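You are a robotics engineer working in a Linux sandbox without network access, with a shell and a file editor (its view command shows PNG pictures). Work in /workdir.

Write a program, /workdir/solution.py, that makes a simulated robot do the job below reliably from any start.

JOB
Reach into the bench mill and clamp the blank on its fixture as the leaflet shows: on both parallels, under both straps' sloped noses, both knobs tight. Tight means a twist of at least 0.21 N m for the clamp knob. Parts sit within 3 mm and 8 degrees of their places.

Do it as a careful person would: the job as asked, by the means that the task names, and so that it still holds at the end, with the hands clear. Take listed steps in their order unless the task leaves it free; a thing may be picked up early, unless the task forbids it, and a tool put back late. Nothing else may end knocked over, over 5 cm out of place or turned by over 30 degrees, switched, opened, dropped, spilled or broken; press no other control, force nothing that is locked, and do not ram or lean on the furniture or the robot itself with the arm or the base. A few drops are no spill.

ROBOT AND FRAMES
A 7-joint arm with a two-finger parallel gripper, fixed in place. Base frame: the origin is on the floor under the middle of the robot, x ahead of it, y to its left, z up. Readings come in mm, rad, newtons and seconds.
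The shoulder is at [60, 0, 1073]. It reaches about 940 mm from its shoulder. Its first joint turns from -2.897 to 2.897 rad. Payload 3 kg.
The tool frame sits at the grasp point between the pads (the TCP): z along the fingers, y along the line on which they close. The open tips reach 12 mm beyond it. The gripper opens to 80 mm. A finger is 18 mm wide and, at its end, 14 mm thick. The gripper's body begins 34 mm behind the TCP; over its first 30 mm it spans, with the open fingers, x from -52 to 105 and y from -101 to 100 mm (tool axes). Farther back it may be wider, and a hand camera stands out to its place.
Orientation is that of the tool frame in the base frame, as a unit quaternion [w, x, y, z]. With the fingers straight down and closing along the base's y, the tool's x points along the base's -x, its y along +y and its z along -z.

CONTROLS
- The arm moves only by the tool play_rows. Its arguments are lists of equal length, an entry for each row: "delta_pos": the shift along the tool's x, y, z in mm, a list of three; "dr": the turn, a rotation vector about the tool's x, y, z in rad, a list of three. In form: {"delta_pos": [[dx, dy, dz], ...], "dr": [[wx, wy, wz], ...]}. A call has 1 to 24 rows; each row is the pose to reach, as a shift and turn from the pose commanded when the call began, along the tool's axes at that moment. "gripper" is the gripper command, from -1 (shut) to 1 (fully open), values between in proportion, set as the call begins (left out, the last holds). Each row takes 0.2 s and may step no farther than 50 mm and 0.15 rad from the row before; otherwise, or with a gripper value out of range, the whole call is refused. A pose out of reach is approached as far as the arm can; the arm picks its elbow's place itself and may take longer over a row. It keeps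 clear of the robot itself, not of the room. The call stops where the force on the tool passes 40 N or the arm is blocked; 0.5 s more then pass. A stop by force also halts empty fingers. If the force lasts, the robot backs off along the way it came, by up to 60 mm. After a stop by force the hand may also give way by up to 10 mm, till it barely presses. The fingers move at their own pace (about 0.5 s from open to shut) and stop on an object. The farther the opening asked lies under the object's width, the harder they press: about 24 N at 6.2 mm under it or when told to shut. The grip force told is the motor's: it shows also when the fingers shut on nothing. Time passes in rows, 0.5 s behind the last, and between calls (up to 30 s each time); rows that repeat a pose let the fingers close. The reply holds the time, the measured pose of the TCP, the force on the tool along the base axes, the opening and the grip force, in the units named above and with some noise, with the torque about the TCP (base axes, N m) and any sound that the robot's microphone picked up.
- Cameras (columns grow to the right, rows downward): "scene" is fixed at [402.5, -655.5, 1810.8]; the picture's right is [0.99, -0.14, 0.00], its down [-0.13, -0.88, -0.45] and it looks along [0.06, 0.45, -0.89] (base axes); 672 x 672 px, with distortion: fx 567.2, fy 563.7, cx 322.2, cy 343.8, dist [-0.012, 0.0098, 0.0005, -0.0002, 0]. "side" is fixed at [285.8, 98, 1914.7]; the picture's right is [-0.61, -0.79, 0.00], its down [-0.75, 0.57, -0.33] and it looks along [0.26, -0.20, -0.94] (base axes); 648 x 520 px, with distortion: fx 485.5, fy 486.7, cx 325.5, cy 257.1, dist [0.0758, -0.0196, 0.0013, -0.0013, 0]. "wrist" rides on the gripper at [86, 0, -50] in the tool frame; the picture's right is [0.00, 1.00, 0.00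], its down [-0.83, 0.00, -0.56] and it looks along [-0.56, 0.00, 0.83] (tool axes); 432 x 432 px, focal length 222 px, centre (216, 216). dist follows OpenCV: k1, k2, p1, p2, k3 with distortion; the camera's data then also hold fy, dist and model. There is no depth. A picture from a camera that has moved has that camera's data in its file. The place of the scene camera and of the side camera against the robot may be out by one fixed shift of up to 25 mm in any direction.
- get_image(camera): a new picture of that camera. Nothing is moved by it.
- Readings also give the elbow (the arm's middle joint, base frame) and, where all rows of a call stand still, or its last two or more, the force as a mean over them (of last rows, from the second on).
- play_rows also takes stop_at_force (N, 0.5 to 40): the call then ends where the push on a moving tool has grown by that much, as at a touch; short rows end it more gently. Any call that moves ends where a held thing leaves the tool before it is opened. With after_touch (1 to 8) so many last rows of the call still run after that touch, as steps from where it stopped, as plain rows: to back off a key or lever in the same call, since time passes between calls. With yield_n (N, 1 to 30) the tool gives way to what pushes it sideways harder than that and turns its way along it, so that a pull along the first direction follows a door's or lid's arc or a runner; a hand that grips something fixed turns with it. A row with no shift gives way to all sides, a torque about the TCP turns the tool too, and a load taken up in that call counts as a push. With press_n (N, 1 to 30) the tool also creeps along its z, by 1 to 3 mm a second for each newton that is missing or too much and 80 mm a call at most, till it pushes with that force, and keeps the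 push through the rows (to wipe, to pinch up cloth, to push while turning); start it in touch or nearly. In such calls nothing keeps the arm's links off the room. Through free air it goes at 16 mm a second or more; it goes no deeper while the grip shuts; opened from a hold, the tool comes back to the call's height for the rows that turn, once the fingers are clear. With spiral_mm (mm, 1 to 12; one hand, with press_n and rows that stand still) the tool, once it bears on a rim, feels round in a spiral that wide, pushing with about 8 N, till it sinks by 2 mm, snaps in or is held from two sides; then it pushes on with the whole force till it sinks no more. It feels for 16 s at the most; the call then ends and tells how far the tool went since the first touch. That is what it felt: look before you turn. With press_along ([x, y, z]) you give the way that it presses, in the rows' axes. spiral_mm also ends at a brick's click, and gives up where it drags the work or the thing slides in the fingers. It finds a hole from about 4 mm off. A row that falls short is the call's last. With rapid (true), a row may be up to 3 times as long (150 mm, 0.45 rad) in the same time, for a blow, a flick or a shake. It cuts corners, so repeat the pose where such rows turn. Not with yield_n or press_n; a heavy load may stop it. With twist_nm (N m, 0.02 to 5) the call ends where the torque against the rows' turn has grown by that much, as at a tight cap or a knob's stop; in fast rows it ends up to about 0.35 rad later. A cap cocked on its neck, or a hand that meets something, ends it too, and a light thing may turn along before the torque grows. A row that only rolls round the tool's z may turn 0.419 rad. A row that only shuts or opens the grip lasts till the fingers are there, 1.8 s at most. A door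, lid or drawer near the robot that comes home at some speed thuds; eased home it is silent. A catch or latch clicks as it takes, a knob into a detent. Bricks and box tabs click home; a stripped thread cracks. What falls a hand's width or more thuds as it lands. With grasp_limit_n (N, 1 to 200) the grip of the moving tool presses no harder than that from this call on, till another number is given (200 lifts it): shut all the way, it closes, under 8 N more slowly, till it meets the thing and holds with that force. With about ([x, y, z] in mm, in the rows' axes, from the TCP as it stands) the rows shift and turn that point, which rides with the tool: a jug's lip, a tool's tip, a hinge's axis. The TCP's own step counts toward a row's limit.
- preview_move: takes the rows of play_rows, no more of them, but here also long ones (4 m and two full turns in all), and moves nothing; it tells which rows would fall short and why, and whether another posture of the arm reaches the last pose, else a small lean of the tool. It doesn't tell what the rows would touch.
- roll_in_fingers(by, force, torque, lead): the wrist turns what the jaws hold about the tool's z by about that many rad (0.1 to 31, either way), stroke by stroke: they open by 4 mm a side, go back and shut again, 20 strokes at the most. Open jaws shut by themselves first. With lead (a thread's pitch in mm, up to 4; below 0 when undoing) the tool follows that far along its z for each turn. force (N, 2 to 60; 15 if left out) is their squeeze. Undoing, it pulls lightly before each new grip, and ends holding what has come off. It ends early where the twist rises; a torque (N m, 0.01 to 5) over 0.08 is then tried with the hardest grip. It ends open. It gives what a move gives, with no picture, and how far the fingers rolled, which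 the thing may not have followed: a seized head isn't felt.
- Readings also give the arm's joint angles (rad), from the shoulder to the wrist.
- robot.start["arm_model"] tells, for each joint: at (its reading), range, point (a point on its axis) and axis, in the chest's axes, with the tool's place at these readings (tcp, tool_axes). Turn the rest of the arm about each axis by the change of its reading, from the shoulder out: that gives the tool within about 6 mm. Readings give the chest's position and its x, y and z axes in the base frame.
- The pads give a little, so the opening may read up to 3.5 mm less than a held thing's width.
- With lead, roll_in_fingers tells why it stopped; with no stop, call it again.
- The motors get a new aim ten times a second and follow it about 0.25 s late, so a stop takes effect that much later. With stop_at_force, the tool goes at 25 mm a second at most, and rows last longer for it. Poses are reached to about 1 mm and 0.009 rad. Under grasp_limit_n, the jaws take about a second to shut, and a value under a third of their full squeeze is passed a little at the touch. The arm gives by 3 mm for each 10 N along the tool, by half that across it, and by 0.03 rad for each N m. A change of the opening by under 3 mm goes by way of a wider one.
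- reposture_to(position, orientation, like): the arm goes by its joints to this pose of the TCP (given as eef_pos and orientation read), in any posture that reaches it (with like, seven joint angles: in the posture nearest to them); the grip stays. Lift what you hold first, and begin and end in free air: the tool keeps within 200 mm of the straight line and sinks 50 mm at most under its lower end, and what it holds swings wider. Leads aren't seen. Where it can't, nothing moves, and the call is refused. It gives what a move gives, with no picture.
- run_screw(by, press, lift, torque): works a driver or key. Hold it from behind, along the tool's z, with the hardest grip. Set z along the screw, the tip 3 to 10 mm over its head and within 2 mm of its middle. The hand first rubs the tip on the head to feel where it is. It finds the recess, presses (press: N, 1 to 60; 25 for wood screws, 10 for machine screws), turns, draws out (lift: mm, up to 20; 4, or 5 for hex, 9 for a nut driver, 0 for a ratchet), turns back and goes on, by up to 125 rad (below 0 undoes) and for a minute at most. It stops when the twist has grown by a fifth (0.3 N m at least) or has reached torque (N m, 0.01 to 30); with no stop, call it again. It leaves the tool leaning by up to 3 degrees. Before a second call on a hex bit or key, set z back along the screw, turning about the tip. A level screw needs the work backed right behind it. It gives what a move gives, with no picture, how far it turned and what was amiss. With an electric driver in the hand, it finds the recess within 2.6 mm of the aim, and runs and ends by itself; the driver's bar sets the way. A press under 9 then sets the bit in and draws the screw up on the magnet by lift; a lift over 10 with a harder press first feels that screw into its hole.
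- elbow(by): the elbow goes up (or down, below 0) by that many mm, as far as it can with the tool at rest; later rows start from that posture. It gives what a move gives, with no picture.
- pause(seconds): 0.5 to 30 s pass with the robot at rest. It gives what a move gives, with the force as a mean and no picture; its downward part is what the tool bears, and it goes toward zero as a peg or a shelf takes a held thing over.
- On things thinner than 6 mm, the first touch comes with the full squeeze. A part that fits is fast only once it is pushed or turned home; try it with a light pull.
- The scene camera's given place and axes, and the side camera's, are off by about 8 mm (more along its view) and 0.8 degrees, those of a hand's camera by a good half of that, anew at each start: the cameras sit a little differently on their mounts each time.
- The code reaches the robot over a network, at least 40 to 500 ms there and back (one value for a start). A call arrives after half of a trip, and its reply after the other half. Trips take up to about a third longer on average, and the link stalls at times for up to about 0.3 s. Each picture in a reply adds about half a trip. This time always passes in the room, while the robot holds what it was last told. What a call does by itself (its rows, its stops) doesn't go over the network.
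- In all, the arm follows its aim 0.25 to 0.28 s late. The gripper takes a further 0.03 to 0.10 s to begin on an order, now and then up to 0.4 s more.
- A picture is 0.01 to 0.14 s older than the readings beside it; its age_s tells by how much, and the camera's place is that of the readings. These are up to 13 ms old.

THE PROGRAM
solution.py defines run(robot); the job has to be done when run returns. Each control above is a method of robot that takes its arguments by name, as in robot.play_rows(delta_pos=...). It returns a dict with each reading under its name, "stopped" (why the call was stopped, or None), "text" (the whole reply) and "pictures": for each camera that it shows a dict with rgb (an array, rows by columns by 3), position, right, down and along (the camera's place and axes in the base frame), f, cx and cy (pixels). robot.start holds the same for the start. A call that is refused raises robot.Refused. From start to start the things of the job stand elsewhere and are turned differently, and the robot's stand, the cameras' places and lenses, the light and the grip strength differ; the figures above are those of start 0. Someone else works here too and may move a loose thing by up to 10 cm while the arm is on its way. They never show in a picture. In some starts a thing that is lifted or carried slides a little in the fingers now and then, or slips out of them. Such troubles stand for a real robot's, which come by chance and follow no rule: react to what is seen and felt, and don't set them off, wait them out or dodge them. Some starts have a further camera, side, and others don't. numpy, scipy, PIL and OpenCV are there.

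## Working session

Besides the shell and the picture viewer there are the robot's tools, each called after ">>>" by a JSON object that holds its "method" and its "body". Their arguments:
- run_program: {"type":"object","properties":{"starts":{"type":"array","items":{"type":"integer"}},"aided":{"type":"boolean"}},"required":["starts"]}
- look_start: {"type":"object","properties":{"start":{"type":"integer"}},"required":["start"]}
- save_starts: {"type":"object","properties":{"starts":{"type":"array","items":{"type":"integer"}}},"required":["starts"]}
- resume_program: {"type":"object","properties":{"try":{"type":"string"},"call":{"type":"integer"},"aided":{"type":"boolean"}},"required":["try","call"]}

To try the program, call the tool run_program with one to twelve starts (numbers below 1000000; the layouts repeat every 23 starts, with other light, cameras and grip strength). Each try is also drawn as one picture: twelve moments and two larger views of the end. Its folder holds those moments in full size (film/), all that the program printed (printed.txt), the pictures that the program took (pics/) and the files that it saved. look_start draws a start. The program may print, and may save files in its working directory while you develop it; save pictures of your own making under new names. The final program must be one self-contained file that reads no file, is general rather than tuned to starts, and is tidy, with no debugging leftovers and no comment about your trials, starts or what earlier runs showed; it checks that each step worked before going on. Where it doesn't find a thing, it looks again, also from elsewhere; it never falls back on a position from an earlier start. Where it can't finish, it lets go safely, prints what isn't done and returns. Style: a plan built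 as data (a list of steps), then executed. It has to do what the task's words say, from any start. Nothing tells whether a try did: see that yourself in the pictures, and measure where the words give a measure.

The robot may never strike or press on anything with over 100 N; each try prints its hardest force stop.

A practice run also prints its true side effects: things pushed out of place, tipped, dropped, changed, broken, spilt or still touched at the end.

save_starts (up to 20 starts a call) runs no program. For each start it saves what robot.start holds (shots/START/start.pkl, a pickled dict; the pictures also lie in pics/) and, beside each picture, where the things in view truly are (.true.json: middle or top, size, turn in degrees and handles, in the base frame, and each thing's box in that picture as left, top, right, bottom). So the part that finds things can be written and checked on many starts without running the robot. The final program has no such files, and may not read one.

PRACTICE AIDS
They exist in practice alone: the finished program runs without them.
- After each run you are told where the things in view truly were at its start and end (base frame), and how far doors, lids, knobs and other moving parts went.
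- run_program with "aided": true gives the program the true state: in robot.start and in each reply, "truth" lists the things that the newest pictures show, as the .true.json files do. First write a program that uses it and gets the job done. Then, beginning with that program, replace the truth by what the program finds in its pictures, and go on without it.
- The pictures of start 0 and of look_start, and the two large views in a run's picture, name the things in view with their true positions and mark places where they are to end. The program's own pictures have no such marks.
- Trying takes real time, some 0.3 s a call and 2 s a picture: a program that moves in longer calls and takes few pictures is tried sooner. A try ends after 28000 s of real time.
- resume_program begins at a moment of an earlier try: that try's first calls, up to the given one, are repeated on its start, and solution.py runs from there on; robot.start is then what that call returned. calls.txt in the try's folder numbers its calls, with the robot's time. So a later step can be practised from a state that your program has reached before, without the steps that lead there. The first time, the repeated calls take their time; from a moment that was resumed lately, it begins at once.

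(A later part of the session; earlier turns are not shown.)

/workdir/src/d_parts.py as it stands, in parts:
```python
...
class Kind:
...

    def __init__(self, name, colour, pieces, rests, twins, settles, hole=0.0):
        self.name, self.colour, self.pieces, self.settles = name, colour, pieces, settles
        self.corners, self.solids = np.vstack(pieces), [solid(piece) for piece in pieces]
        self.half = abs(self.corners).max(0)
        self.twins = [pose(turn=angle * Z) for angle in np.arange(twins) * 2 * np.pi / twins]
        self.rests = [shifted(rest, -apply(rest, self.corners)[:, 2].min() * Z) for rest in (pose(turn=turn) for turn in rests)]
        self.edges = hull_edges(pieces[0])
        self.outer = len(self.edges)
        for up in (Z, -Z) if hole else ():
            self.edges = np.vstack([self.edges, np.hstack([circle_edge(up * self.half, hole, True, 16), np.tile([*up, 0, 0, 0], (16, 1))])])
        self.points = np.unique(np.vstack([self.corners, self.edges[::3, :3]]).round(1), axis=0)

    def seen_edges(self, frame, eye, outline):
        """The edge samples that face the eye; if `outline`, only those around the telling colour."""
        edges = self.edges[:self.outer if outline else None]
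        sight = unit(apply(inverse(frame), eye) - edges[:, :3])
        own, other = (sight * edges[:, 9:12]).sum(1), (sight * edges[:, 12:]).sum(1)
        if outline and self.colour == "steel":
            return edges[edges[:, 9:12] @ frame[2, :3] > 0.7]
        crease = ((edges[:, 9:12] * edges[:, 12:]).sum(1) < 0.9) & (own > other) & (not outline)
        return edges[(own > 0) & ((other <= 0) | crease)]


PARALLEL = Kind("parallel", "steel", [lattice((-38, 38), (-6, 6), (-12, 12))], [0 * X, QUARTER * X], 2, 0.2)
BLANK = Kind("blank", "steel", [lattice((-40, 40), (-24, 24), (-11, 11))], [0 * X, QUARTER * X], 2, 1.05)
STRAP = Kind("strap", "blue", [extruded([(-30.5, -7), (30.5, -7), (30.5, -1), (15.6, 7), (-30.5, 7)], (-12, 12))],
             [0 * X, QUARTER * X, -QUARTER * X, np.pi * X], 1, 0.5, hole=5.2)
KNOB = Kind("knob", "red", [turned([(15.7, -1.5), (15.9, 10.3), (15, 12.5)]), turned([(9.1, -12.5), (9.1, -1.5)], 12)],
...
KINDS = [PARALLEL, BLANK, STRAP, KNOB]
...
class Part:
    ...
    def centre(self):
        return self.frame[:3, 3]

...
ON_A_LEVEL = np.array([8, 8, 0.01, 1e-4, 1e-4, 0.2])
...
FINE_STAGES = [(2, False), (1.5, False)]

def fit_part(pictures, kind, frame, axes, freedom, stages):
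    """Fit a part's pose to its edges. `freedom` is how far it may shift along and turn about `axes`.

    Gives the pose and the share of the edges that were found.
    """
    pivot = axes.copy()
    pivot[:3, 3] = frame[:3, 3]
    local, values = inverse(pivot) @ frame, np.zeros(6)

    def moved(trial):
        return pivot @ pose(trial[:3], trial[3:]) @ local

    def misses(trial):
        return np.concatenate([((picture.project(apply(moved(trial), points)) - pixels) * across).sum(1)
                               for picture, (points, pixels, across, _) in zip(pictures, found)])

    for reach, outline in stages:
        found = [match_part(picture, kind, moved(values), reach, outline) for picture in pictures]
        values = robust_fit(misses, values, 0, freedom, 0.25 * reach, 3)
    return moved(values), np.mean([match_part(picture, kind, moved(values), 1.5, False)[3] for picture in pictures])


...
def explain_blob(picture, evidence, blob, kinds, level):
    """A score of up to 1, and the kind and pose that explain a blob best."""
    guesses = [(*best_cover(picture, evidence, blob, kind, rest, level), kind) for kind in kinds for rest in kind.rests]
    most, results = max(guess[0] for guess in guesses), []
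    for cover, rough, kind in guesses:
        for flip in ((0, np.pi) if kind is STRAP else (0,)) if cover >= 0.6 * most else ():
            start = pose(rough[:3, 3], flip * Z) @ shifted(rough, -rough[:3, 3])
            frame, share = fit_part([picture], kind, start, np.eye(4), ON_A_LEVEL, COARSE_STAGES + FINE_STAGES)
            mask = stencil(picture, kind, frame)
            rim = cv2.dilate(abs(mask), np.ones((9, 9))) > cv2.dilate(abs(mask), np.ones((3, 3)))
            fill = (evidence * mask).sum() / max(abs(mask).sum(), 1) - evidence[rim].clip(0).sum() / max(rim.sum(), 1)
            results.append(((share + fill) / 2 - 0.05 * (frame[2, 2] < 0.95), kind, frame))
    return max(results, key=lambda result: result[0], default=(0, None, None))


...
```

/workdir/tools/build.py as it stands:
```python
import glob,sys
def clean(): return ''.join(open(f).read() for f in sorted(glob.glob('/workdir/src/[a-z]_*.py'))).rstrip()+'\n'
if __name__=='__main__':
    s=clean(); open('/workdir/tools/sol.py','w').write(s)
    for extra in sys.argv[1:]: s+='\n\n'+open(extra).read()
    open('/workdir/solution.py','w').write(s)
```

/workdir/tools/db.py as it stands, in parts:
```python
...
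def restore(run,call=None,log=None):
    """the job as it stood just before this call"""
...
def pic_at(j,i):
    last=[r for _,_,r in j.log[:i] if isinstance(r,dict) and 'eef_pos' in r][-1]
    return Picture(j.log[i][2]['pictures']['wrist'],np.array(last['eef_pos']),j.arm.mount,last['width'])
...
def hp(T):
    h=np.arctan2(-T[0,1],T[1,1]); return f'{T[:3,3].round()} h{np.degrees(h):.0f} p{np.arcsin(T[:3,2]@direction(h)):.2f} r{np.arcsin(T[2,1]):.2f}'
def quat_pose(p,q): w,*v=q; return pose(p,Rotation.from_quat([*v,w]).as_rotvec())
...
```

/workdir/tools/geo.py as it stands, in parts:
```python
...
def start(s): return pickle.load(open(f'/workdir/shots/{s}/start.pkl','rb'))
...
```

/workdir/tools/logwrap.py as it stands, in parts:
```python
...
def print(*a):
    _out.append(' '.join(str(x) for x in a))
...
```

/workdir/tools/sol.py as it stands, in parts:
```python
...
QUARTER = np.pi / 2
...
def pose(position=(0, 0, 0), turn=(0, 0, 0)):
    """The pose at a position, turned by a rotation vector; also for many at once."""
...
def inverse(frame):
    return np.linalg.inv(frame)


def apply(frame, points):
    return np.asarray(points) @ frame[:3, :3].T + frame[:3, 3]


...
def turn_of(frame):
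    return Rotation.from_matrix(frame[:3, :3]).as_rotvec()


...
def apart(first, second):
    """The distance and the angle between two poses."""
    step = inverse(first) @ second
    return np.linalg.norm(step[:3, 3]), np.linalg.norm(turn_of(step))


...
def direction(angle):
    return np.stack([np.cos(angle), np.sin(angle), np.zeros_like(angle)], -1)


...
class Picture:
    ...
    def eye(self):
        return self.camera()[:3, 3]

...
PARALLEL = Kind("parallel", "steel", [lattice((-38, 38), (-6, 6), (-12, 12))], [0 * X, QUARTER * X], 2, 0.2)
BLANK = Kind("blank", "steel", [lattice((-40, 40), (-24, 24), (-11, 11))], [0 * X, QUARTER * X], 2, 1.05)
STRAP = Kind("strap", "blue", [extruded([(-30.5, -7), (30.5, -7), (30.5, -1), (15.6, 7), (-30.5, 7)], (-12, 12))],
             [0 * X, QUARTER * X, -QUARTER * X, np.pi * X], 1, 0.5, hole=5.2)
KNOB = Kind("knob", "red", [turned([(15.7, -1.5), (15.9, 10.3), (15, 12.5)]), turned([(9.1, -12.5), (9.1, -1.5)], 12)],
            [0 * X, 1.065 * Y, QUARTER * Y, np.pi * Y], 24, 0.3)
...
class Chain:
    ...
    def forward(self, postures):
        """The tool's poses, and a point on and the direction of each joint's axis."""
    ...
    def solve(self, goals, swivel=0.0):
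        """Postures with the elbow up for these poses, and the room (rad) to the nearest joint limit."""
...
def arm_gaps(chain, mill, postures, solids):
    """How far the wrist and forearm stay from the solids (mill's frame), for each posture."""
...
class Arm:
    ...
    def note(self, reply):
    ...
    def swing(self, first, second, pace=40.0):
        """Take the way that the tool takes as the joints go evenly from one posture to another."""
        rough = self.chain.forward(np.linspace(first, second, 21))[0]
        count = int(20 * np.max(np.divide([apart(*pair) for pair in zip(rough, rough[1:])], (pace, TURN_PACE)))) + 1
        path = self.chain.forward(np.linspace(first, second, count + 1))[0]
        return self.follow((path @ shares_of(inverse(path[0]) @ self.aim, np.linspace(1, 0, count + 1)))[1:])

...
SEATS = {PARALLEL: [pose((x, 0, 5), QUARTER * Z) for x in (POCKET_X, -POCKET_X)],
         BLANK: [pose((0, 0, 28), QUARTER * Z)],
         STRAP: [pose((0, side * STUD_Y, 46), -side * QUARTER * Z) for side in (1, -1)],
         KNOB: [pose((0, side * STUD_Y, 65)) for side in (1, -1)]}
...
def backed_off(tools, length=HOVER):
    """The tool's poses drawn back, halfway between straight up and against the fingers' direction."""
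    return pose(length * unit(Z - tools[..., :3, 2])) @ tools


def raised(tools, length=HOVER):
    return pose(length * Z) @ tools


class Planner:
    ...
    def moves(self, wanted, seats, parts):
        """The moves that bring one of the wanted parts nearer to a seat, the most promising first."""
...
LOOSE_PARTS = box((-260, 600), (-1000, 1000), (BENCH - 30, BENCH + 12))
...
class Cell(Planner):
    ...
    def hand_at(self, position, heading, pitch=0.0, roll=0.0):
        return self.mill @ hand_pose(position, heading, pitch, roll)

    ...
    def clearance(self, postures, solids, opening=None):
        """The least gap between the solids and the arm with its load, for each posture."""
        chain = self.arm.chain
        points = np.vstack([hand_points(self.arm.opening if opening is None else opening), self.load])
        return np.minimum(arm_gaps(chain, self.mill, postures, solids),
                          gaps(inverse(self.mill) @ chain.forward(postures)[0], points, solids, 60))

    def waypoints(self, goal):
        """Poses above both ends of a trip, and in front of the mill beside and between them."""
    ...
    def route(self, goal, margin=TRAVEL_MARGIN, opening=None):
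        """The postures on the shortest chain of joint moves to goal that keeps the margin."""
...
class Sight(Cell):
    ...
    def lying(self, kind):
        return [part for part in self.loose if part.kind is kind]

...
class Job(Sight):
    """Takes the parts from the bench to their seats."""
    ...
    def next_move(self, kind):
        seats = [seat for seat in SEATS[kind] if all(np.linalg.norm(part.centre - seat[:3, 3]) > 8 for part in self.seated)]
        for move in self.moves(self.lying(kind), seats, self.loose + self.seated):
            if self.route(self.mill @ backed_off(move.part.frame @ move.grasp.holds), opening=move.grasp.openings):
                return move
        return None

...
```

View /workdir/view/a.png

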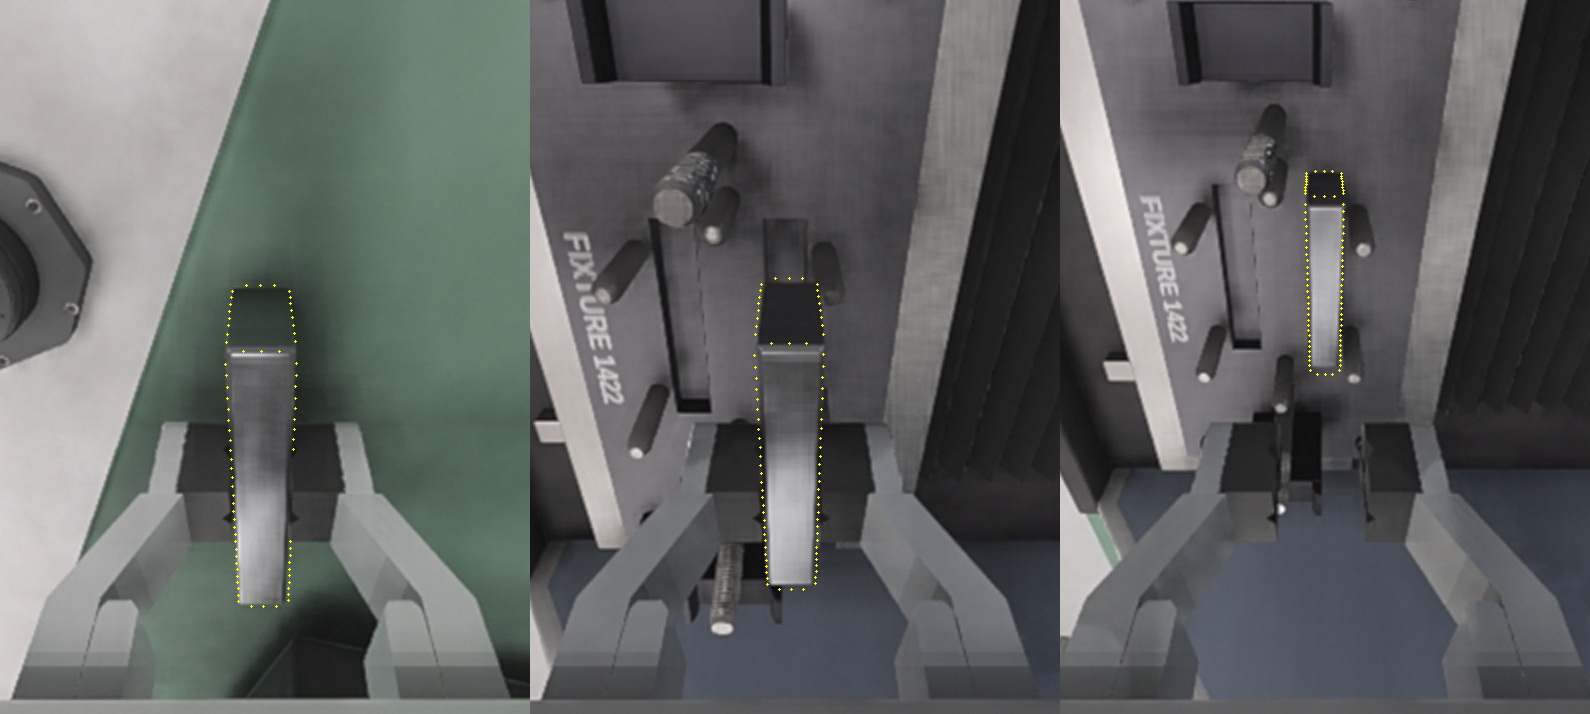

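```bash
cd /workdir/tools; export OMP_NUM_THREADS=1 OPENBLAS_NUM_THREADS=1; cat > t_held.py <<'E'
"""collect (picture at grip, picture at hover) pairs with truth from aided runs"""
from db import *
import os
NAME={'short blank':BLANK,'short parallel':PARALLEL,'clamp strap':STRAP,'clamp knob':KNOB}
def collect(run):
    j=restore(run); L=j.log; out=[]; cur=None
    for i,(n,kw,r) in enumerate(L):
        if n=='play_rows' and 'gripper' in kw: cur=[] if kw['gripper']==-1 and r['width']>8 else None; out+= [cur] if cur is not None else []
        if n=='get_image' and cur is not None and 'truth' in r:
            p=pic_at(j,i); T=[t for t in r['truth'] if t['name'] in NAME]
            if not T: continue
            t=min(T,key=lambda t:np.linalg.norm(t['centre']-p.tool[:3,3]))
            if np.linalg.norm(t['centre']-p.tool[:3,3])<50: cur.append((i,p,t))
    return j,[c for c in out if len(c)>=2]
if __name__=='__main__':
    for run in sys.argv[1:]:
        j,out=collect(run); s=''
        for c in out:
            o=[apply(inverse(p.tool),t['centre']) for i,p,t in c[:2]]; d=c[0][1].tool[:3,:3]@(o[1]-o[0]); h=np.arctan2(-c[0][1].tool[0,1],c[0][1].tool[1,1])
            s+=f"{c[0][2]['name'][6]}{c[0][0]}({d@direction(h):.1f},{d[2]:.1f},t{c[1][2]['tilt']}) "
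        print(run,s)
E
timeout 300 python3 t_held.py 012_start10 013_start13 013_start18 013_start19 013_start2 013_start21 013_start3 014_start25 014_start26 014_start41
```

```text
Traceback (most recent call last):
  File "/workdir/tools/t_held.py", line 17, in <module>
    j,out=collect(run); s=''
          ~~~~~~~^^^^^
  File "/workdir/tools/t_held.py", line 6, in collect
    j=restore(run); L=j.log; out=[]; cur=None
  File "/workdir/tools/db.py", line 54, in restore
    m=re.search(r'fixture at \[(.*?)\], turned (\S+)',open(f'/workdir/runs/{run}/out.txt').read()); j.mill=pose([float(v) for v in m[1].split()],np.radians(float(m[2]))*Z)
                                                      ~~~~^^^^^^^^^^^^^^^^^^^^^^^^^^^^^^^^
FileNotFoundError: [Errno 2] No such file or directory: '/workdir/runs/012_start10/out.txt'
```

```bash
cd /workdir/tools; export OMP_NUM_THREADS=1 OPENBLAS_NUM_THREADS=1; timeout 300 python3 t_held.py 013_start13 013_start18 013_start19 013_start2 013_start21 013_start3 014_start25 014_start26 014_start41
cat > /tmp/a.py <<'E'
from t_held import *
ims=[]
for run in ['014_start25','014_start26']:
    j,out=collect(run); seen=set()
    for c in out:
        i,p,t=c[1]
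        if t['name'] in seen: continue
        seen.add(t['name']); ims.append(big(p,2)[330:800,270:600])
print(len(ims)); ims+= [0*ims[0]]*(8-len(ims))
cv2.imwrite('/workdir/view/a.png',np.vstack([np.hstack(ims[:4]),np.hstack(ims[4:8])]))
E
PYTHONPATH=$PYTHONPATH:. timeout 100 python3 /tmp/a.py
```

```text
013_start13 p29(0.5,0.5,t1) p51(0.5,-0.1,t0) b72(-0.1,0.2,t1) s90(-0.1,-0.2,t1) s109(-0.5,0.3,t0) k130(-0.3,-1.1,t0) 
013_start18 p26(0.8,0.6,t1) p50(0.3,0.4,t2) p80(-0.0,0.0,t0) b101(-0.1,0.4,t1) 
013_start19 p26(-0.5,0.1,t1) p46(-0.9,-0.3,t2) b76(-0.2,-0.1,t1) s96(-0.3,-0.1,t0) s126(-0.3,-0.4,t1) k149(-0.5,-1.1,t0) k167(1.0,-0.2,t0) k190(0.4,-0.8,t0) k206(0.2,0.8,t0) 
013_start2 p26(-0.2,-0.4,t0) p57(0.3,0.2,t0) b87(0.4,0.5,t0) s110(-0.5,-3.7,t2) 
013_start21 p95(-0.2,-0.1,t90) p112(-0.1,-0.2,t175) p129(0.7,-0.8,t8) p147(0.2,-0.6,t172) p164(1.2,-0.3,t12) p181(0.5,-1.3,t2) b213(-0.0,-7.9,t4) s235(0.6,-0.1,t1) s330(0.1,0.3,t93) s350(-0.2,-0.1,t0) k371(-0.1,-0.6,t1) k387(-0.4,-0.3,t0) k409(0.2,-0.1,t2) k426(0.0,-0.7,t0) 
013_start3 p26(-0.1,-0.2,t1) p59(0.1,-0.1,t1) 
014_start25 p27(-0.2,0.4,t0) p57(0.7,0.3,t1) b79(0.7,-0.4,t0) s103(0.8,0.4,t0) 
014_start26 p26(-0.4,0.6,t1) p57(0.1,0.3,t2) p73(-0.0,0.7,t1) b100(0.1,0.1,t0) s123(-0.8,0.0,t2) s157(0.3,0.2,t0) k179(0.2,-0.1,t0) k200(-0.3,0.1,t0) k221(-0.2,-0.4,t0) 
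014_start41 p26(-0.3,-3.1,t1) p47(-0.1,0.1,t3) b69(0.6,-2.6,t1) 
7
```

View /workdir/view/a.png

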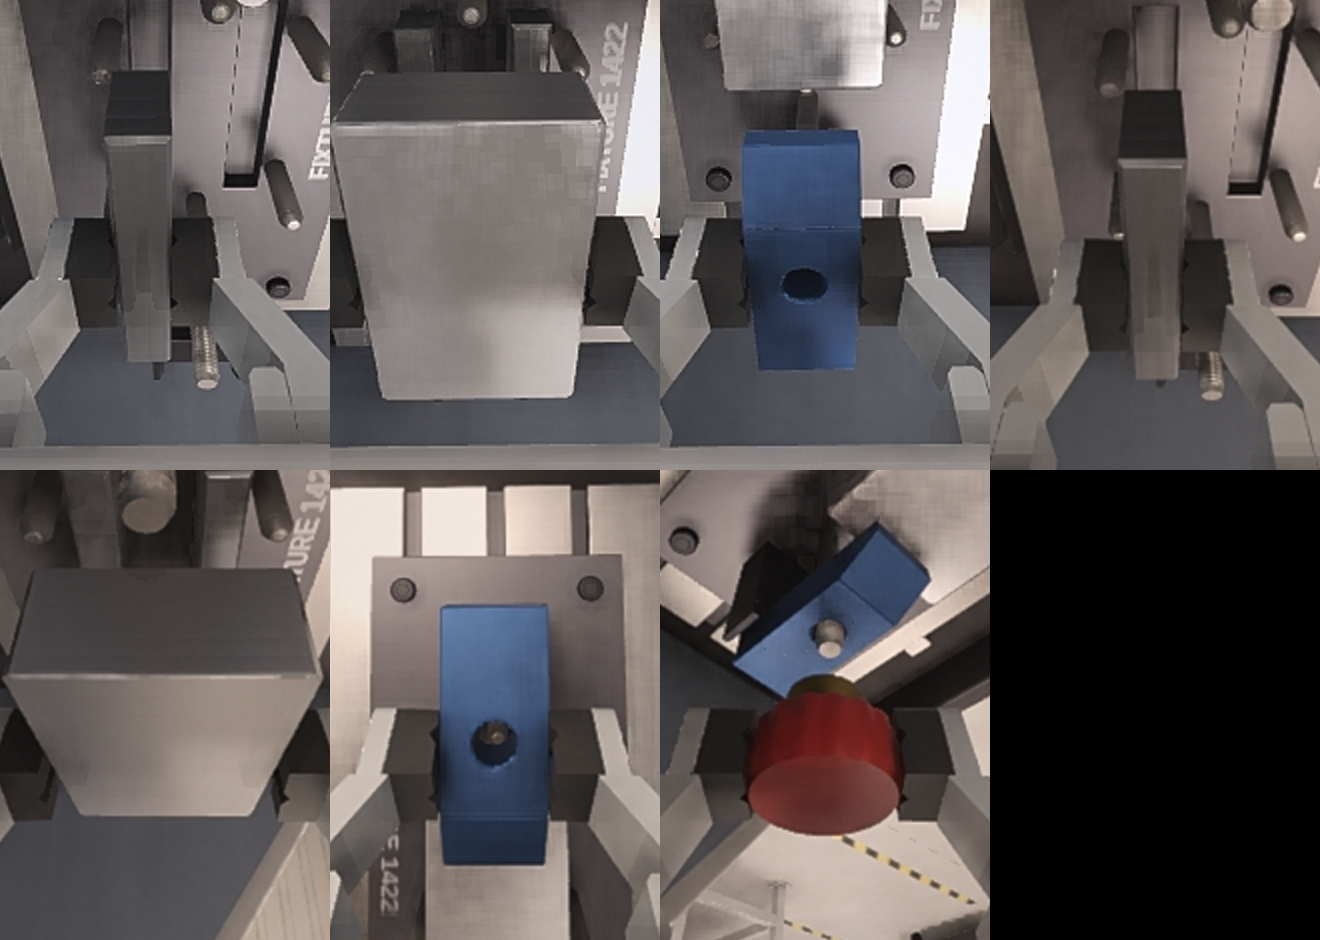

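```bash
cd /workdir && python3 - <<'E'
def sub(f,a,b,n=1):
    s=open(f).read(); assert a in s,(f,a); open(f,'w').write(s.replace(a,b) if n==0 else s.replace(a,b,n))
f='src/d_parts.py'
sub(f,'settles, hole=0.0):\n        self.name, self.colour, self.pieces, self.settles = name, colour, pieces, settles','settles, hole=0.0, bevel=0.0):\n        self.name, self.colour, self.pieces, self.settles, self.bevel = name, colour, pieces, settles, bevel')
sub(f,'''        if outline and self.colour == "steel":
            return edges[edges[:, 9:12] @ frame[2, :3] > 0.7]
''','''        inset = np.where(other > 0, 0.5, own + other > 0)[:, None]
        edges = np.hstack([edges[:, :3] - self.bevel * (inset * edges[:, 9:12] + (1 - inset) * edges[:, 12:]), edges[:, 3:]])
        if outline and self.colour == "steel":
            return edges[edges[:, 9:12] @ frame[2, :3] > 0.7]
''')
sub(f,'''def fit_part(pictures, kind, frame, axes, freedom, stages):
    """Fit a part's pose to its edges. `freedom` is how far it may shift along and turn about `axes`.''','''def fit_part(pictures, kind, frame, pivot, freedom, stages):
    """Fit a part's pose to its edges. `freedom` is how far it may shift along and turn about the pivot's axes.''')
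sub(f,'''    pivot = axes.copy()
    pivot[:3, 3] = frame[:3, 3]
''','')
sub(f,'start, np.eye(4), ON_A_LEVEL','start, pose(start[:3, 3]), ON_A_LEVEL')
E
python3 tools/build.py tools/logwrap.py; cd tools; export OMP_NUM_THREADS=1 OPENBLAS_NUM_THREADS=1
cat > /tmp/a.py <<'E'
from t_held import *
D=[]
for run in ['014_start25','014_start26','014_start41']+sys.argv[1:]:
    j,out=collect(run)
    for c in out:
        for i,p,t in c[:2]:
            k=NAME[t['name']]
            if t['tilt']>3: continue
            h=np.arctan2(-p.tool[0,1],p.tool[1,1]); yaw=np.radians(t['yaw'])+np.pi
            yaw=h+np.round((yaw-h)/QUARTER)*QUARTER
            c0=np.array(t['centre'])+Z*(j.mill[2,3]-840)
            D.append((k,p,pose(c0,yaw*Z),h))
for k in KINDS:
  for b in ((0,0.6,1.0,1.4) if k.colour=='steel' else (0,)):
    k.bevel=b; E=[]
    for kk,p,F,h in D:
        if kk is not k: continue
        piv=pose(F[:3,3],h*Z)
        f,s=fit_part([p],k,F,piv,np.array([4,1,4,.005,.1,.005]),[(3,False),*FINE_STAGES])
        e=inverse(piv)@f@inverse(F)@piv; E.append([*e[:3,3],np.degrees(turn_of(e)[1]),s])
    E=np.array(E); print(k.name,b,len(E),E.mean(0),E.std(0))
E
PYTHONPATH=$PYTHONPATH:. timeout 300 python3 /tmp/a.py
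```

```text
parallel 0 14 [ 0.85 -0.07 -1.33  0.22  0.7 ] [0.71 0.32 0.78 0.97 0.08]
parallel 0.6 14 [ 0.19 -0.09 -0.76  0.62  0.7 ] [0.66 0.32 0.81 1.05 0.09]
parallel 1.0 14 [-0.11 -0.06 -0.49  0.71  0.69] [0.62 0.3  0.77 1.11 0.09]
parallel 1.4 14 [-0.46 -0.08 -0.03  0.64  0.69] [0.59 0.32 0.55 1.13 0.08]
blank 0 6 [ 0.52 -0.01 -0.86 -0.19  0.82] [0.28 0.33 0.14 0.2  0.07]
blank 0.6 6 [-0.29 -0.01 -0.27 -0.11  0.82] [0.33 0.34 0.14 0.23 0.04]
blank 1.0 6 [-0.86 -0.    0.14 -0.04  0.85] [0.54 0.33 0.13 0.28 0.04]
blank 1.4 6 [-1.42  0.    0.54  0.03  0.85] [0.74 0.33 0.12 0.32 0.04]
strap 0 6 [ 0.67  0.1  -1.46 -0.33  0.77] [0.4  0.22 0.51 0.69 0.05]
knob 0 6 [-0.46  0.21 -0.29 -0.06  0.59] [0.32 0.18 0.2  0.29 0.27]
```

```bash
cd /workdir && python3 - <<'E'
def sub(f,a,b,n=1):
    s=open(f).read(); assert a in s,(f,a); open(f,'w').write(s.replace(a,b) if n==0 else s.replace(a,b,n))
f='src/d_parts.py'
sub(f,'QUARTER * X], 2, 0.2)','QUARTER * X], 2, 0.2, bevel=1.2)')
sub(f,'QUARTER * X], 2, 1.05)','QUARTER * X], 2, 1.05, bevel=0.6)')
sub(f,'hole=5.2)','hole=5.2, bevel=0.4)')
E
python3 tools/build.py tools/logwrap.py; cd tools; export OMP_NUM_THREADS=1 OPENBLAS_NUM_THREADS=1
cat > /tmp/a.py <<'E'
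from db import *
import time
j=restore('014_start41'); print(j.arm.joints,hp(j.hand),j.chain.limits[6]); 
q,room=j.chain.solve([j.arm.tool]); print(q,room)
print(j.clearance(j.arm.joints[None],j.furniture+[LOOSE_PARTS]), j.clearance(j.arm.joints[None],j.furniture))
Q=np.array([r['joint angles'] for _,_,r in j.log if isinstance(r,dict) and 'joint angles' in r]); print(Q[::4,2])
j=restore('014_start25'); print([(p.kind.name,p.centre.round(),round(p.score,2),p.frame[2,2].round(2)) for p in j.loose]); print(j.arm.joints,hp(j.hand))
for m in j.moves(j.lying(STRAP),SEATS[STRAP][1:],j.loose+j.seated):
    g=j.mill@backed_off(m.part.frame@m.grasp.holds); print(m.way,round(m.cost),hp(inverse(j.mill)@g),j.route(g,opening=m.grasp.openings) is not None)
Q=np.array([r['joint angles'] for _,_,r in j.log if isinstance(r,dict) and 'joint angles' in r]); print(Q[::4,2])
E
PYTHONPATH=$PYTHONPATH:. timeout 300 python3 /tmp/a.py
```

```text
[-0.17  0.65 -0.36  1.84  0.34  0.7   1.56] [   3. -509.   -9.] h-130 p-0.00 r0.00 [-3.65  2.08]
[[-0.5   0.61  0.    1.85  0.    0.67  1.77]] [0.31]
[57.86] [60.]
[-0.02  0.25  0.13  0.21 -0.07 -0.35 -0.36  0.28  0.18 -0.33 -0.28 -0.    0.17  0.21 -0.09 -0.03 -0.47 -0.3 ]
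[('strap', array([  12., -259.,  -93.]), np.float64(0.75), np.float64(1.0)), ('knob', array([-148., -262.,  -87.]), np.float64(0.77), np.float64(1.0)), ('knob', array([ -42., -478.,  -87.]), np.float64(0.82), np.float64(1.0))]
[-0.22  0.55  1.14  1.97 -0.64  1.11 -0.34] [  0.  60. 123.] h89 p-0.11 r-0.00
drag 54 [  -2. -283.   -6.] h-120 p-0.76 r0.00 False
drag 56 [  -2. -283.   -6.] h-120 p-0.76 r0.00 False
drag 56 [  -2. -283.   -6.] h-120 p-0.76 r0.00 False
drag 56 [  -2. -283.   -6.] h-120 p-0.76 r0.00 False
drag 57 [  -2. -283.   -6.] h-120 p-0.76 r0.00 False
drag 57 [  -2. -283.   -6.] h-120 p-0.76 r0.00 False
[-0.02  0.47  0.66  0.69  0.81  0.89  0.96  1.39  0.88  0.89  0.71  1.09  0.85  1.    0.65  1.02  0.94  1.04  0.95  0.32  0.91  1.02]
```

```bash
cd /workdir/tools; export OMP_NUM_THREADS=1 OPENBLAS_NUM_THREADS=1
cat > /tmp/a.py <<'E'
from db import *
def track(ch,q,path,W=np.ones(7)):
    q=q.copy()
    for g in path:
        for _ in range(3):
            t,p,a=ch.forward(q[None]); t,p,a=t[0],p[0],a[0]
            e=np.r_[(g-t)[:3,3]/300,turn_of(g@inverse(t))]
            J=np.hstack([np.cross(a,t[:3,3]-p)/300,a]).T
            q+=W*(np.linalg.pinv(J*W)@e)
    return q
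for run in ['014_start25']:
    j=restore(run); last=j.log[0][2]; n=0
    for i,(nm,kw,r) in enumerate(j.log[:60]):
        if 'joint angles' not in r: continue
        if nm=='play_rows' and not r['stopped']:
            q0=np.array(last['joint angles']); q1=np.array(r['joint angles']); T=j.chain.forward(q0[None])[0][0]
            q=track(j.chain,q0,T@pose(kw['delta_pos'],kw['dr']))
            if abs(q1-q0).max()>0.2 or abs(q-q1).max()>0.03: print(i,len(kw['dr']),q1,'pred q3 %.2f'%q[2],'d %.2f'%(q1[2]-q[2]))
        last=r
print(j.chain.limits.T)
E
PYTHONPATH=$PYTHONPATH:. timeout 300 python3 /tmp/a.py
```

```text
1 9 [ 0.2  -0.57  0.27  2.69  0.17  1.01  0.34] pred q3 0.27 d 0.00
2 7 [ 0.27 -0.27  0.54  2.22  0.15  1.16  0.74] pred q3 0.55 d -0.01
4 6 [ 0.21  0.06  0.51  2.25 -0.04  0.85  0.74] pred q3 0.51 d -0.01
6 5 [0.18 0.36 0.47 1.96 0.04 1.12 0.62] pred q3 0.47 d -0.00
8 6 [0.11 0.   0.5  2.3  0.02 0.99 0.09] pred q3 0.51 d -0.01
10 10 [0.3  0.24 0.51 2.06 0.04 0.92 1.28] pred q3 0.52 d -0.01
12 18 [ 0.12  0.23  0.74  2.14 -0.27  0.93 -0.55] pred q3 0.71 d 0.03
16 15 [ 0.05 -0.67  0.4   2.73  0.28  1.05  0.23] pred q3 0.39 d 0.00
19 18 [ 0.56  0.55  0.69  1.52 -0.36  1.21  1.31] pred q3 0.71 d -0.02
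22 21 [ 0.58  1.05  0.89  1.47 -0.89  1.05 -0.79] pred q3 0.89 d -0.01
29 17 [-0.17 -0.39  0.98  2.38  0.38  1.02 -1.  ] pred q3 1.00 d -0.03
30 8 [-0.21  0.41  0.91  2.19 -0.47  0.75 -0.56] pred q3 0.96 d -0.05
40 14 [-0.21  0.59  1.26  2.01 -0.65  1.04 -1.92] pred q3 1.26 d -0.01
41 13 [-0.02  0.83  1.39  1.88 -0.87  1.24 -3.05] pred q3 1.39 d -0.00
42 6 [ 0.64  1.22  0.94  1.   -0.96  1.66 -3.29] pred q3 0.93 d 0.00
52 23 [ 0.57  0.97  0.77  1.52 -0.76  0.98 -1.06] pred q3 0.76 d 0.01
[[-2.86 -1.73 -2.86  0.1  -2.86 -0.58 -3.65]
 [ 2.86  1.73  2.86  3.04  2.86  3.12  2.08]]
```

```bash
cd /workdir && cat > tools/x_elbow.py <<'E'
def run(robot):
    job = Job(robot); arm = job.arm
    job.mill = pose((470, 350, 840))
    for view in [((-110, 0, 270), 0, 0, 0), ((-10, 0, 150), 1.5, 0, 0), ((-20, 0, 140), -1.5, -0.3, 0), ((-105, 0, 200), -1.5, 0, 0), ((-105, -300, 200), -1.5, 0, 0), ((-2, -290, 20), -2.1, -0.7, 0), ((-105, -300, 150), 1.5, 0.5, 0.3)]:
        goal = job.hand_at(*view); q, room = arm.chain.solve([goal])
        arm.swing(arm.joints, q[0]); a = arm.joints; t = arm.reply['t']; e = arm.reply['elbow'][2]
        r = arm.note(robot.elbow(by=200))
        print(a.round(2), arm.joints.round(2), q[0].round(2), round(r['t'] - t, 1), round(r['elbow'][2] - e), np.round(apart(goal, arm.tool), 3), r['stopped'], [l for l in r['text'].split('\n') if 'elbow' in l][1:])
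E
python3 tools/build.py tools/x_elbow.py
```

```text
(no output)
```

>>> {"method": "run_program", "body": {"starts": [25], "aided": true}}

```text
start 25: the program ran to its end; ended at 37 s after 16 calls; force stops 0; side effects: none; picture: runs/015_start25/film.png
truly, at the start (base frame, mm): short blank middle [405.0, 693.0, 751.0], turned -43.0 degrees; short parallel middle [421.0, 598.0, 752.0], turned 151.0 degrees; clamp strap middle [357.0, 23.0, 747.0], turned -42.0 degrees; short parallel middle [296.0, 669.0, 752.0], turned 141.0 degrees; clamp strap middle [483.0, 91.0, 747.0], turned 178.0 degrees; clamp knob middle [323.0, 88.0, 752.0], turned 6.0 degrees; clamp knob middle [429.0, -128.0, 752.0], turned -27.0 degrees
truly, at the end (base frame, mm): short blank middle [405.0, 693.0, 751.0], turned -43.0 degrees; short parallel middle [421.0, 598.0, 752.0], turned 151.0 degrees; clamp strap middle [357.0, 23.0, 747.0], turned -42.0 degrees; short parallel middle [296.0, 669.0, 752.0], turned 141.0 degrees; clamp strap middle [483.0, 91.0, 747.0], turned 178.0 degrees; clamp knob middle [323.0, 88.0, 752.0], turned 6.0 degrees; clamp knob middle [429.0, -128.0, 752.0], turned -27.0 degrees
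[ 0.32 -0.33  0.49  2.27  0.17  1.16  0.73] [ 0.32 -0.33  0.49  2.27  0.17  1.16  0.72] [ 0.86 -0.29  0.    2.28 -0.    1.15  0.86] 0.9 0 [1.871 0.   ] None []
[ 0.36  0.05  0.36  2.23 -0.02  0.86 -0.76] [ 0.36  0.05  0.36  2.23 -0.02  0.86 -0.76] [ 0.72  0.05  0.    2.23  0.    0.86 -0.78] 0.9 0 [0.831 0.003] None []
[ 0.37 -0.01  0.32  2.38  0.43  0.64  1.86] [ 0.37 -0.01  0.32  2.38  0.43  0.64  1.86] [ 0.69 -0.01  0.    2.38  0.42  0.63  1.87] 0.9 0 [0.469 0.004] None []
[-0.18 -0.38  0.98  2.38  0.37  1.02  2.07] [-0.17 -0.39  0.98  2.38  0.37  1.02  2.07] [ 0.85 -0.21  0.    2.39 -0.    0.96  2.35] 1.0 3 [1.118 0.003] None []
[-0.28 -0.82  0.43  2.82  0.34  1.12  1.37] [ 0.01 -0.76  0.15  2.83  0.12  1.07  1.56] [ 0.16 -0.75  0.    2.83 -0.    1.07  1.66] 1.3 11 [1.082 0.004] None []
[ 0.31  0.05 -0.25  2.7   1.63  0.57  0.65] [ 0.31  0.04 -0.25  2.7   1.63  0.57  0.65] [0.06 0.04 0.   2.7  1.63 0.57 0.65] 0.9 0 [1.285 0.004] None []
[-1.09 -1.53  1.02  3.03  1.57  1.78 -2.35] [-1.09 -1.53  1.02  3.03  1.57  1.78 -2.35] [ 0.04 -0.85  0.    3.12  0.79  0.64 -1.97] 0.9 0 [1.446 0.009] None []
```

```bash
cd /workdir/tools; export OMP_NUM_THREADS=1 OPENBLAS_NUM_THREADS=1
cat > /tmp/a.py <<'E'
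from db import *
for run in ['013_start3','013_start21','013_start18']:
    j=restore(run); last=j.log[0][2]; D=[]
    for i,(nm,kw,r) in enumerate(j.log):
        if not isinstance(r,dict) or 'joint angles' not in r: continue
        if nm=='reposture_to':
            q0=np.array(last['joint angles']); q1=np.array(r['joint angles']); like=np.array(kw['like'])
            if r['stopped']: print(run,i,q0,like,q1,((q1-q0)/(like-q0)),hp(inverse(j.mill)@quat_pose(last['eef_pos'],last['orientation'])),hp(inverse(j.mill)@quat_pose(kw['position'],kw['orientation'])),hp(inverse(j.mill)@quat_pose(r['eef_pos'],r['orientation'])),r['stopped'][:50],sep='\n')
            else: D.append([abs(q1-like).max(),abs(like-q0).max(),r['t']-last['t'],abs(q0[2]),abs(q1[2])])
        last=r
    D=np.array(D); print(len(D),np.percentile(D,[10,50,90,100],axis=0))
E
PYTHONPATH=$PYTHONPATH:. timeout 300 python3 /tmp/a.py
```

```text
013_start3
102
[ 0.92  0.83  0.06  1.12 -0.22  1.66 -3.48]
[ 1.19  0.88  0.    1.46 -1.    1.23 -0.86]
[ 0.74  0.68  0.21  1.49 -0.15  1.18 -3.01]
[-0.65 -3.58 -2.8   1.07 -0.09  1.13  0.18]
[-93. 266.  96.] h-104 p0.50 r0.00
[-129.  325.   -7.] h150 p-0.93 r0.00
[-91. 279.  67.] h-131 p0.18 r0.01
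the force on the tool passed its limit at 40 N (th
26 [[0.01 0.22 1.3  0.01 0.01]
 [0.03 0.41 1.85 0.03 0.03]
 [0.05 1.49 3.55 0.07 0.05]
 [0.07 1.98 4.3  0.08 0.07]]
110 [[0.   0.12 1.1  0.   0.  ]
 [0.02 0.58 2.1  0.02 0.02]
 [0.05 1.87 3.91 0.05 0.05]
 [0.17 5.4  8.   0.29 0.17]]
37 [[0.01 0.33 1.5  0.   0.  ]
 [0.02 0.59 2.4  0.03 0.02]
 [0.07 1.96 4.02 0.07 0.07]
 [0.36 5.46 8.2  0.36 0.36]]
```

```bash
cd /workdir/tools; export OMP_NUM_THREADS=1 OPENBLAS_NUM_THREADS=1
cat > /tmp/a.py <<'E'
from db import *
def dbg(j,goal,opening=None):
    poses=[j.arm.tool,goal,*j.waypoints(goal)]; q,room=j.chain.solve(poses); S=j.furniture+[LOOSE_PARTS]
    c=j.clearance(q,S,opening); a=arm_gaps(j.chain,j.mill,q,S)
    for i in [0,1]+list(range(2,len(poses))):
        T=inverse(j.mill)@poses[i]
        if i<2 or np.linalg.norm(T[:2,3]-(inverse(j.mill)@goal)[:2,3])<1: print(i,hp(T),'room %.2f cl %.0f arm %.0f'%(room[i],c[i],a[i]),q[i] if i<2 else '')
j=restore('014_start25')
m=next(j.moves(j.lying(STRAP),SEATS[STRAP][1:],j.loose+j.seated)); dbg(j,j.mill@backed_off(m.part.frame@m.grasp.holds),0)
j=restore('014_start41',87); j2=restore('014_start41',log=j.log)
m=j.next_move(STRAP); print(m.way,m.cost,hp(m.goal@m.grasp.holds)); dbg(j2,j.mill@raised(m.goal@m.grasp.holds,40))
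E
PYTHONPATH=$PYTHONPATH:. timeout 300 python3 /tmp/a.py
```

```text
0 [  0.  60. 123.] h89 p-0.11 r-0.00 room 1.03 cl 50 arm 56 [ 0.81  0.26  0.    2.   -0.1   0.96 -0.7 ]
1 [  -2. -283.   -6.] h-120 p-0.76 r0.00 room 0.37 cl 30 arm 69 [0.04 0.15 0.   2.66 1.76 0.64 0.48]
22 [  -2. -283.   60.] h-120 p-0.76 r0.00 room 0.30 cl 32 arm 69 
23 [  -2. -283.   60.] h-120 p0.00 r0.00 room -0.18 cl -8 arm 25 
28 [  -2. -283.   90.] h-120 p-0.76 r0.00 room 0.28 cl 32 arm 96 
29 [  -2. -283.   90.] h-120 p0.00 r0.00 room -0.18 cl -8 arm 25 
34 [  -2. -283.  120.] h-120 p-0.76 r0.00 room 0.27 cl 39 arm 105 
35 [  -2. -283.  120.] h-120 p0.00 r0.00 room -0.18 cl -8 arm 25 
40 [  -2. -283.  150.] h-120 p-0.76 r0.00 room 0.26 cl 48 arm 105 
41 [  -2. -283.  150.] h-120 p0.00 r0.00 room -0.18 cl -7 arm 44 
46 [  -2. -283.  200.] h-120 p-0.76 r0.00 room 0.28 cl 53 arm 105 
47 [  -2. -283.  200.] h-120 p0.00 r0.00 room -0.18 cl 21 arm 76 
seat 3.9697646025965403 [-0. 62. 56.] h-90 p0.00 r0.00
0 [   3. -509.   -9.] h-130 p-0.00 r0.00 room 0.31 cl 58 arm 117 [-0.5   0.61  0.    1.85  0.    0.67  1.77]
1 [-0. 62. 96.] h-90 p0.00 r0.00 room 0.07 cl 15 arm 65 [0.44 0.36 0.   1.94 0.   0.84 2.01]
32 [-0. 62. 96.] h-90 p0.00 r0.00 room 0.07 cl 15 arm 65 
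33 [-0. 62. 60.] h-90 p0.00 r0.00 room 0.07 cl -5 arm 65 
36 [-0. 62. 96.] h-90 p0.00 r0.00 room 0.07 cl 15 arm 65 
37 [-0. 62. 90.] h-90 p0.00 r0.00 room 0.07 cl 9 arm 65 
40 [ -0.  62. 120.] h-90 p0.00 r0.00 room 0.07 cl 22 arm 65 
41 [ -0.  62. 120.] h-90 p0.00 r0.00 room 0.07 cl 22 arm 65 
44 [ -0.  62. 150.] h-90 p0.00 r0.00 room 0.07 cl 29 arm 65 
45 [ -0.  62. 150.] h-90 p0.00 r0.00 room 0.07 cl 29 arm 65 
48 [ -0.  62. 200.] h-90 p0.00 r0.00 room 0.07 cl 57 arm 77 
49 [ -0.  62. 200.] h-90 p0.00 r0.00 room 0.07 cl 57 arm 77 
```

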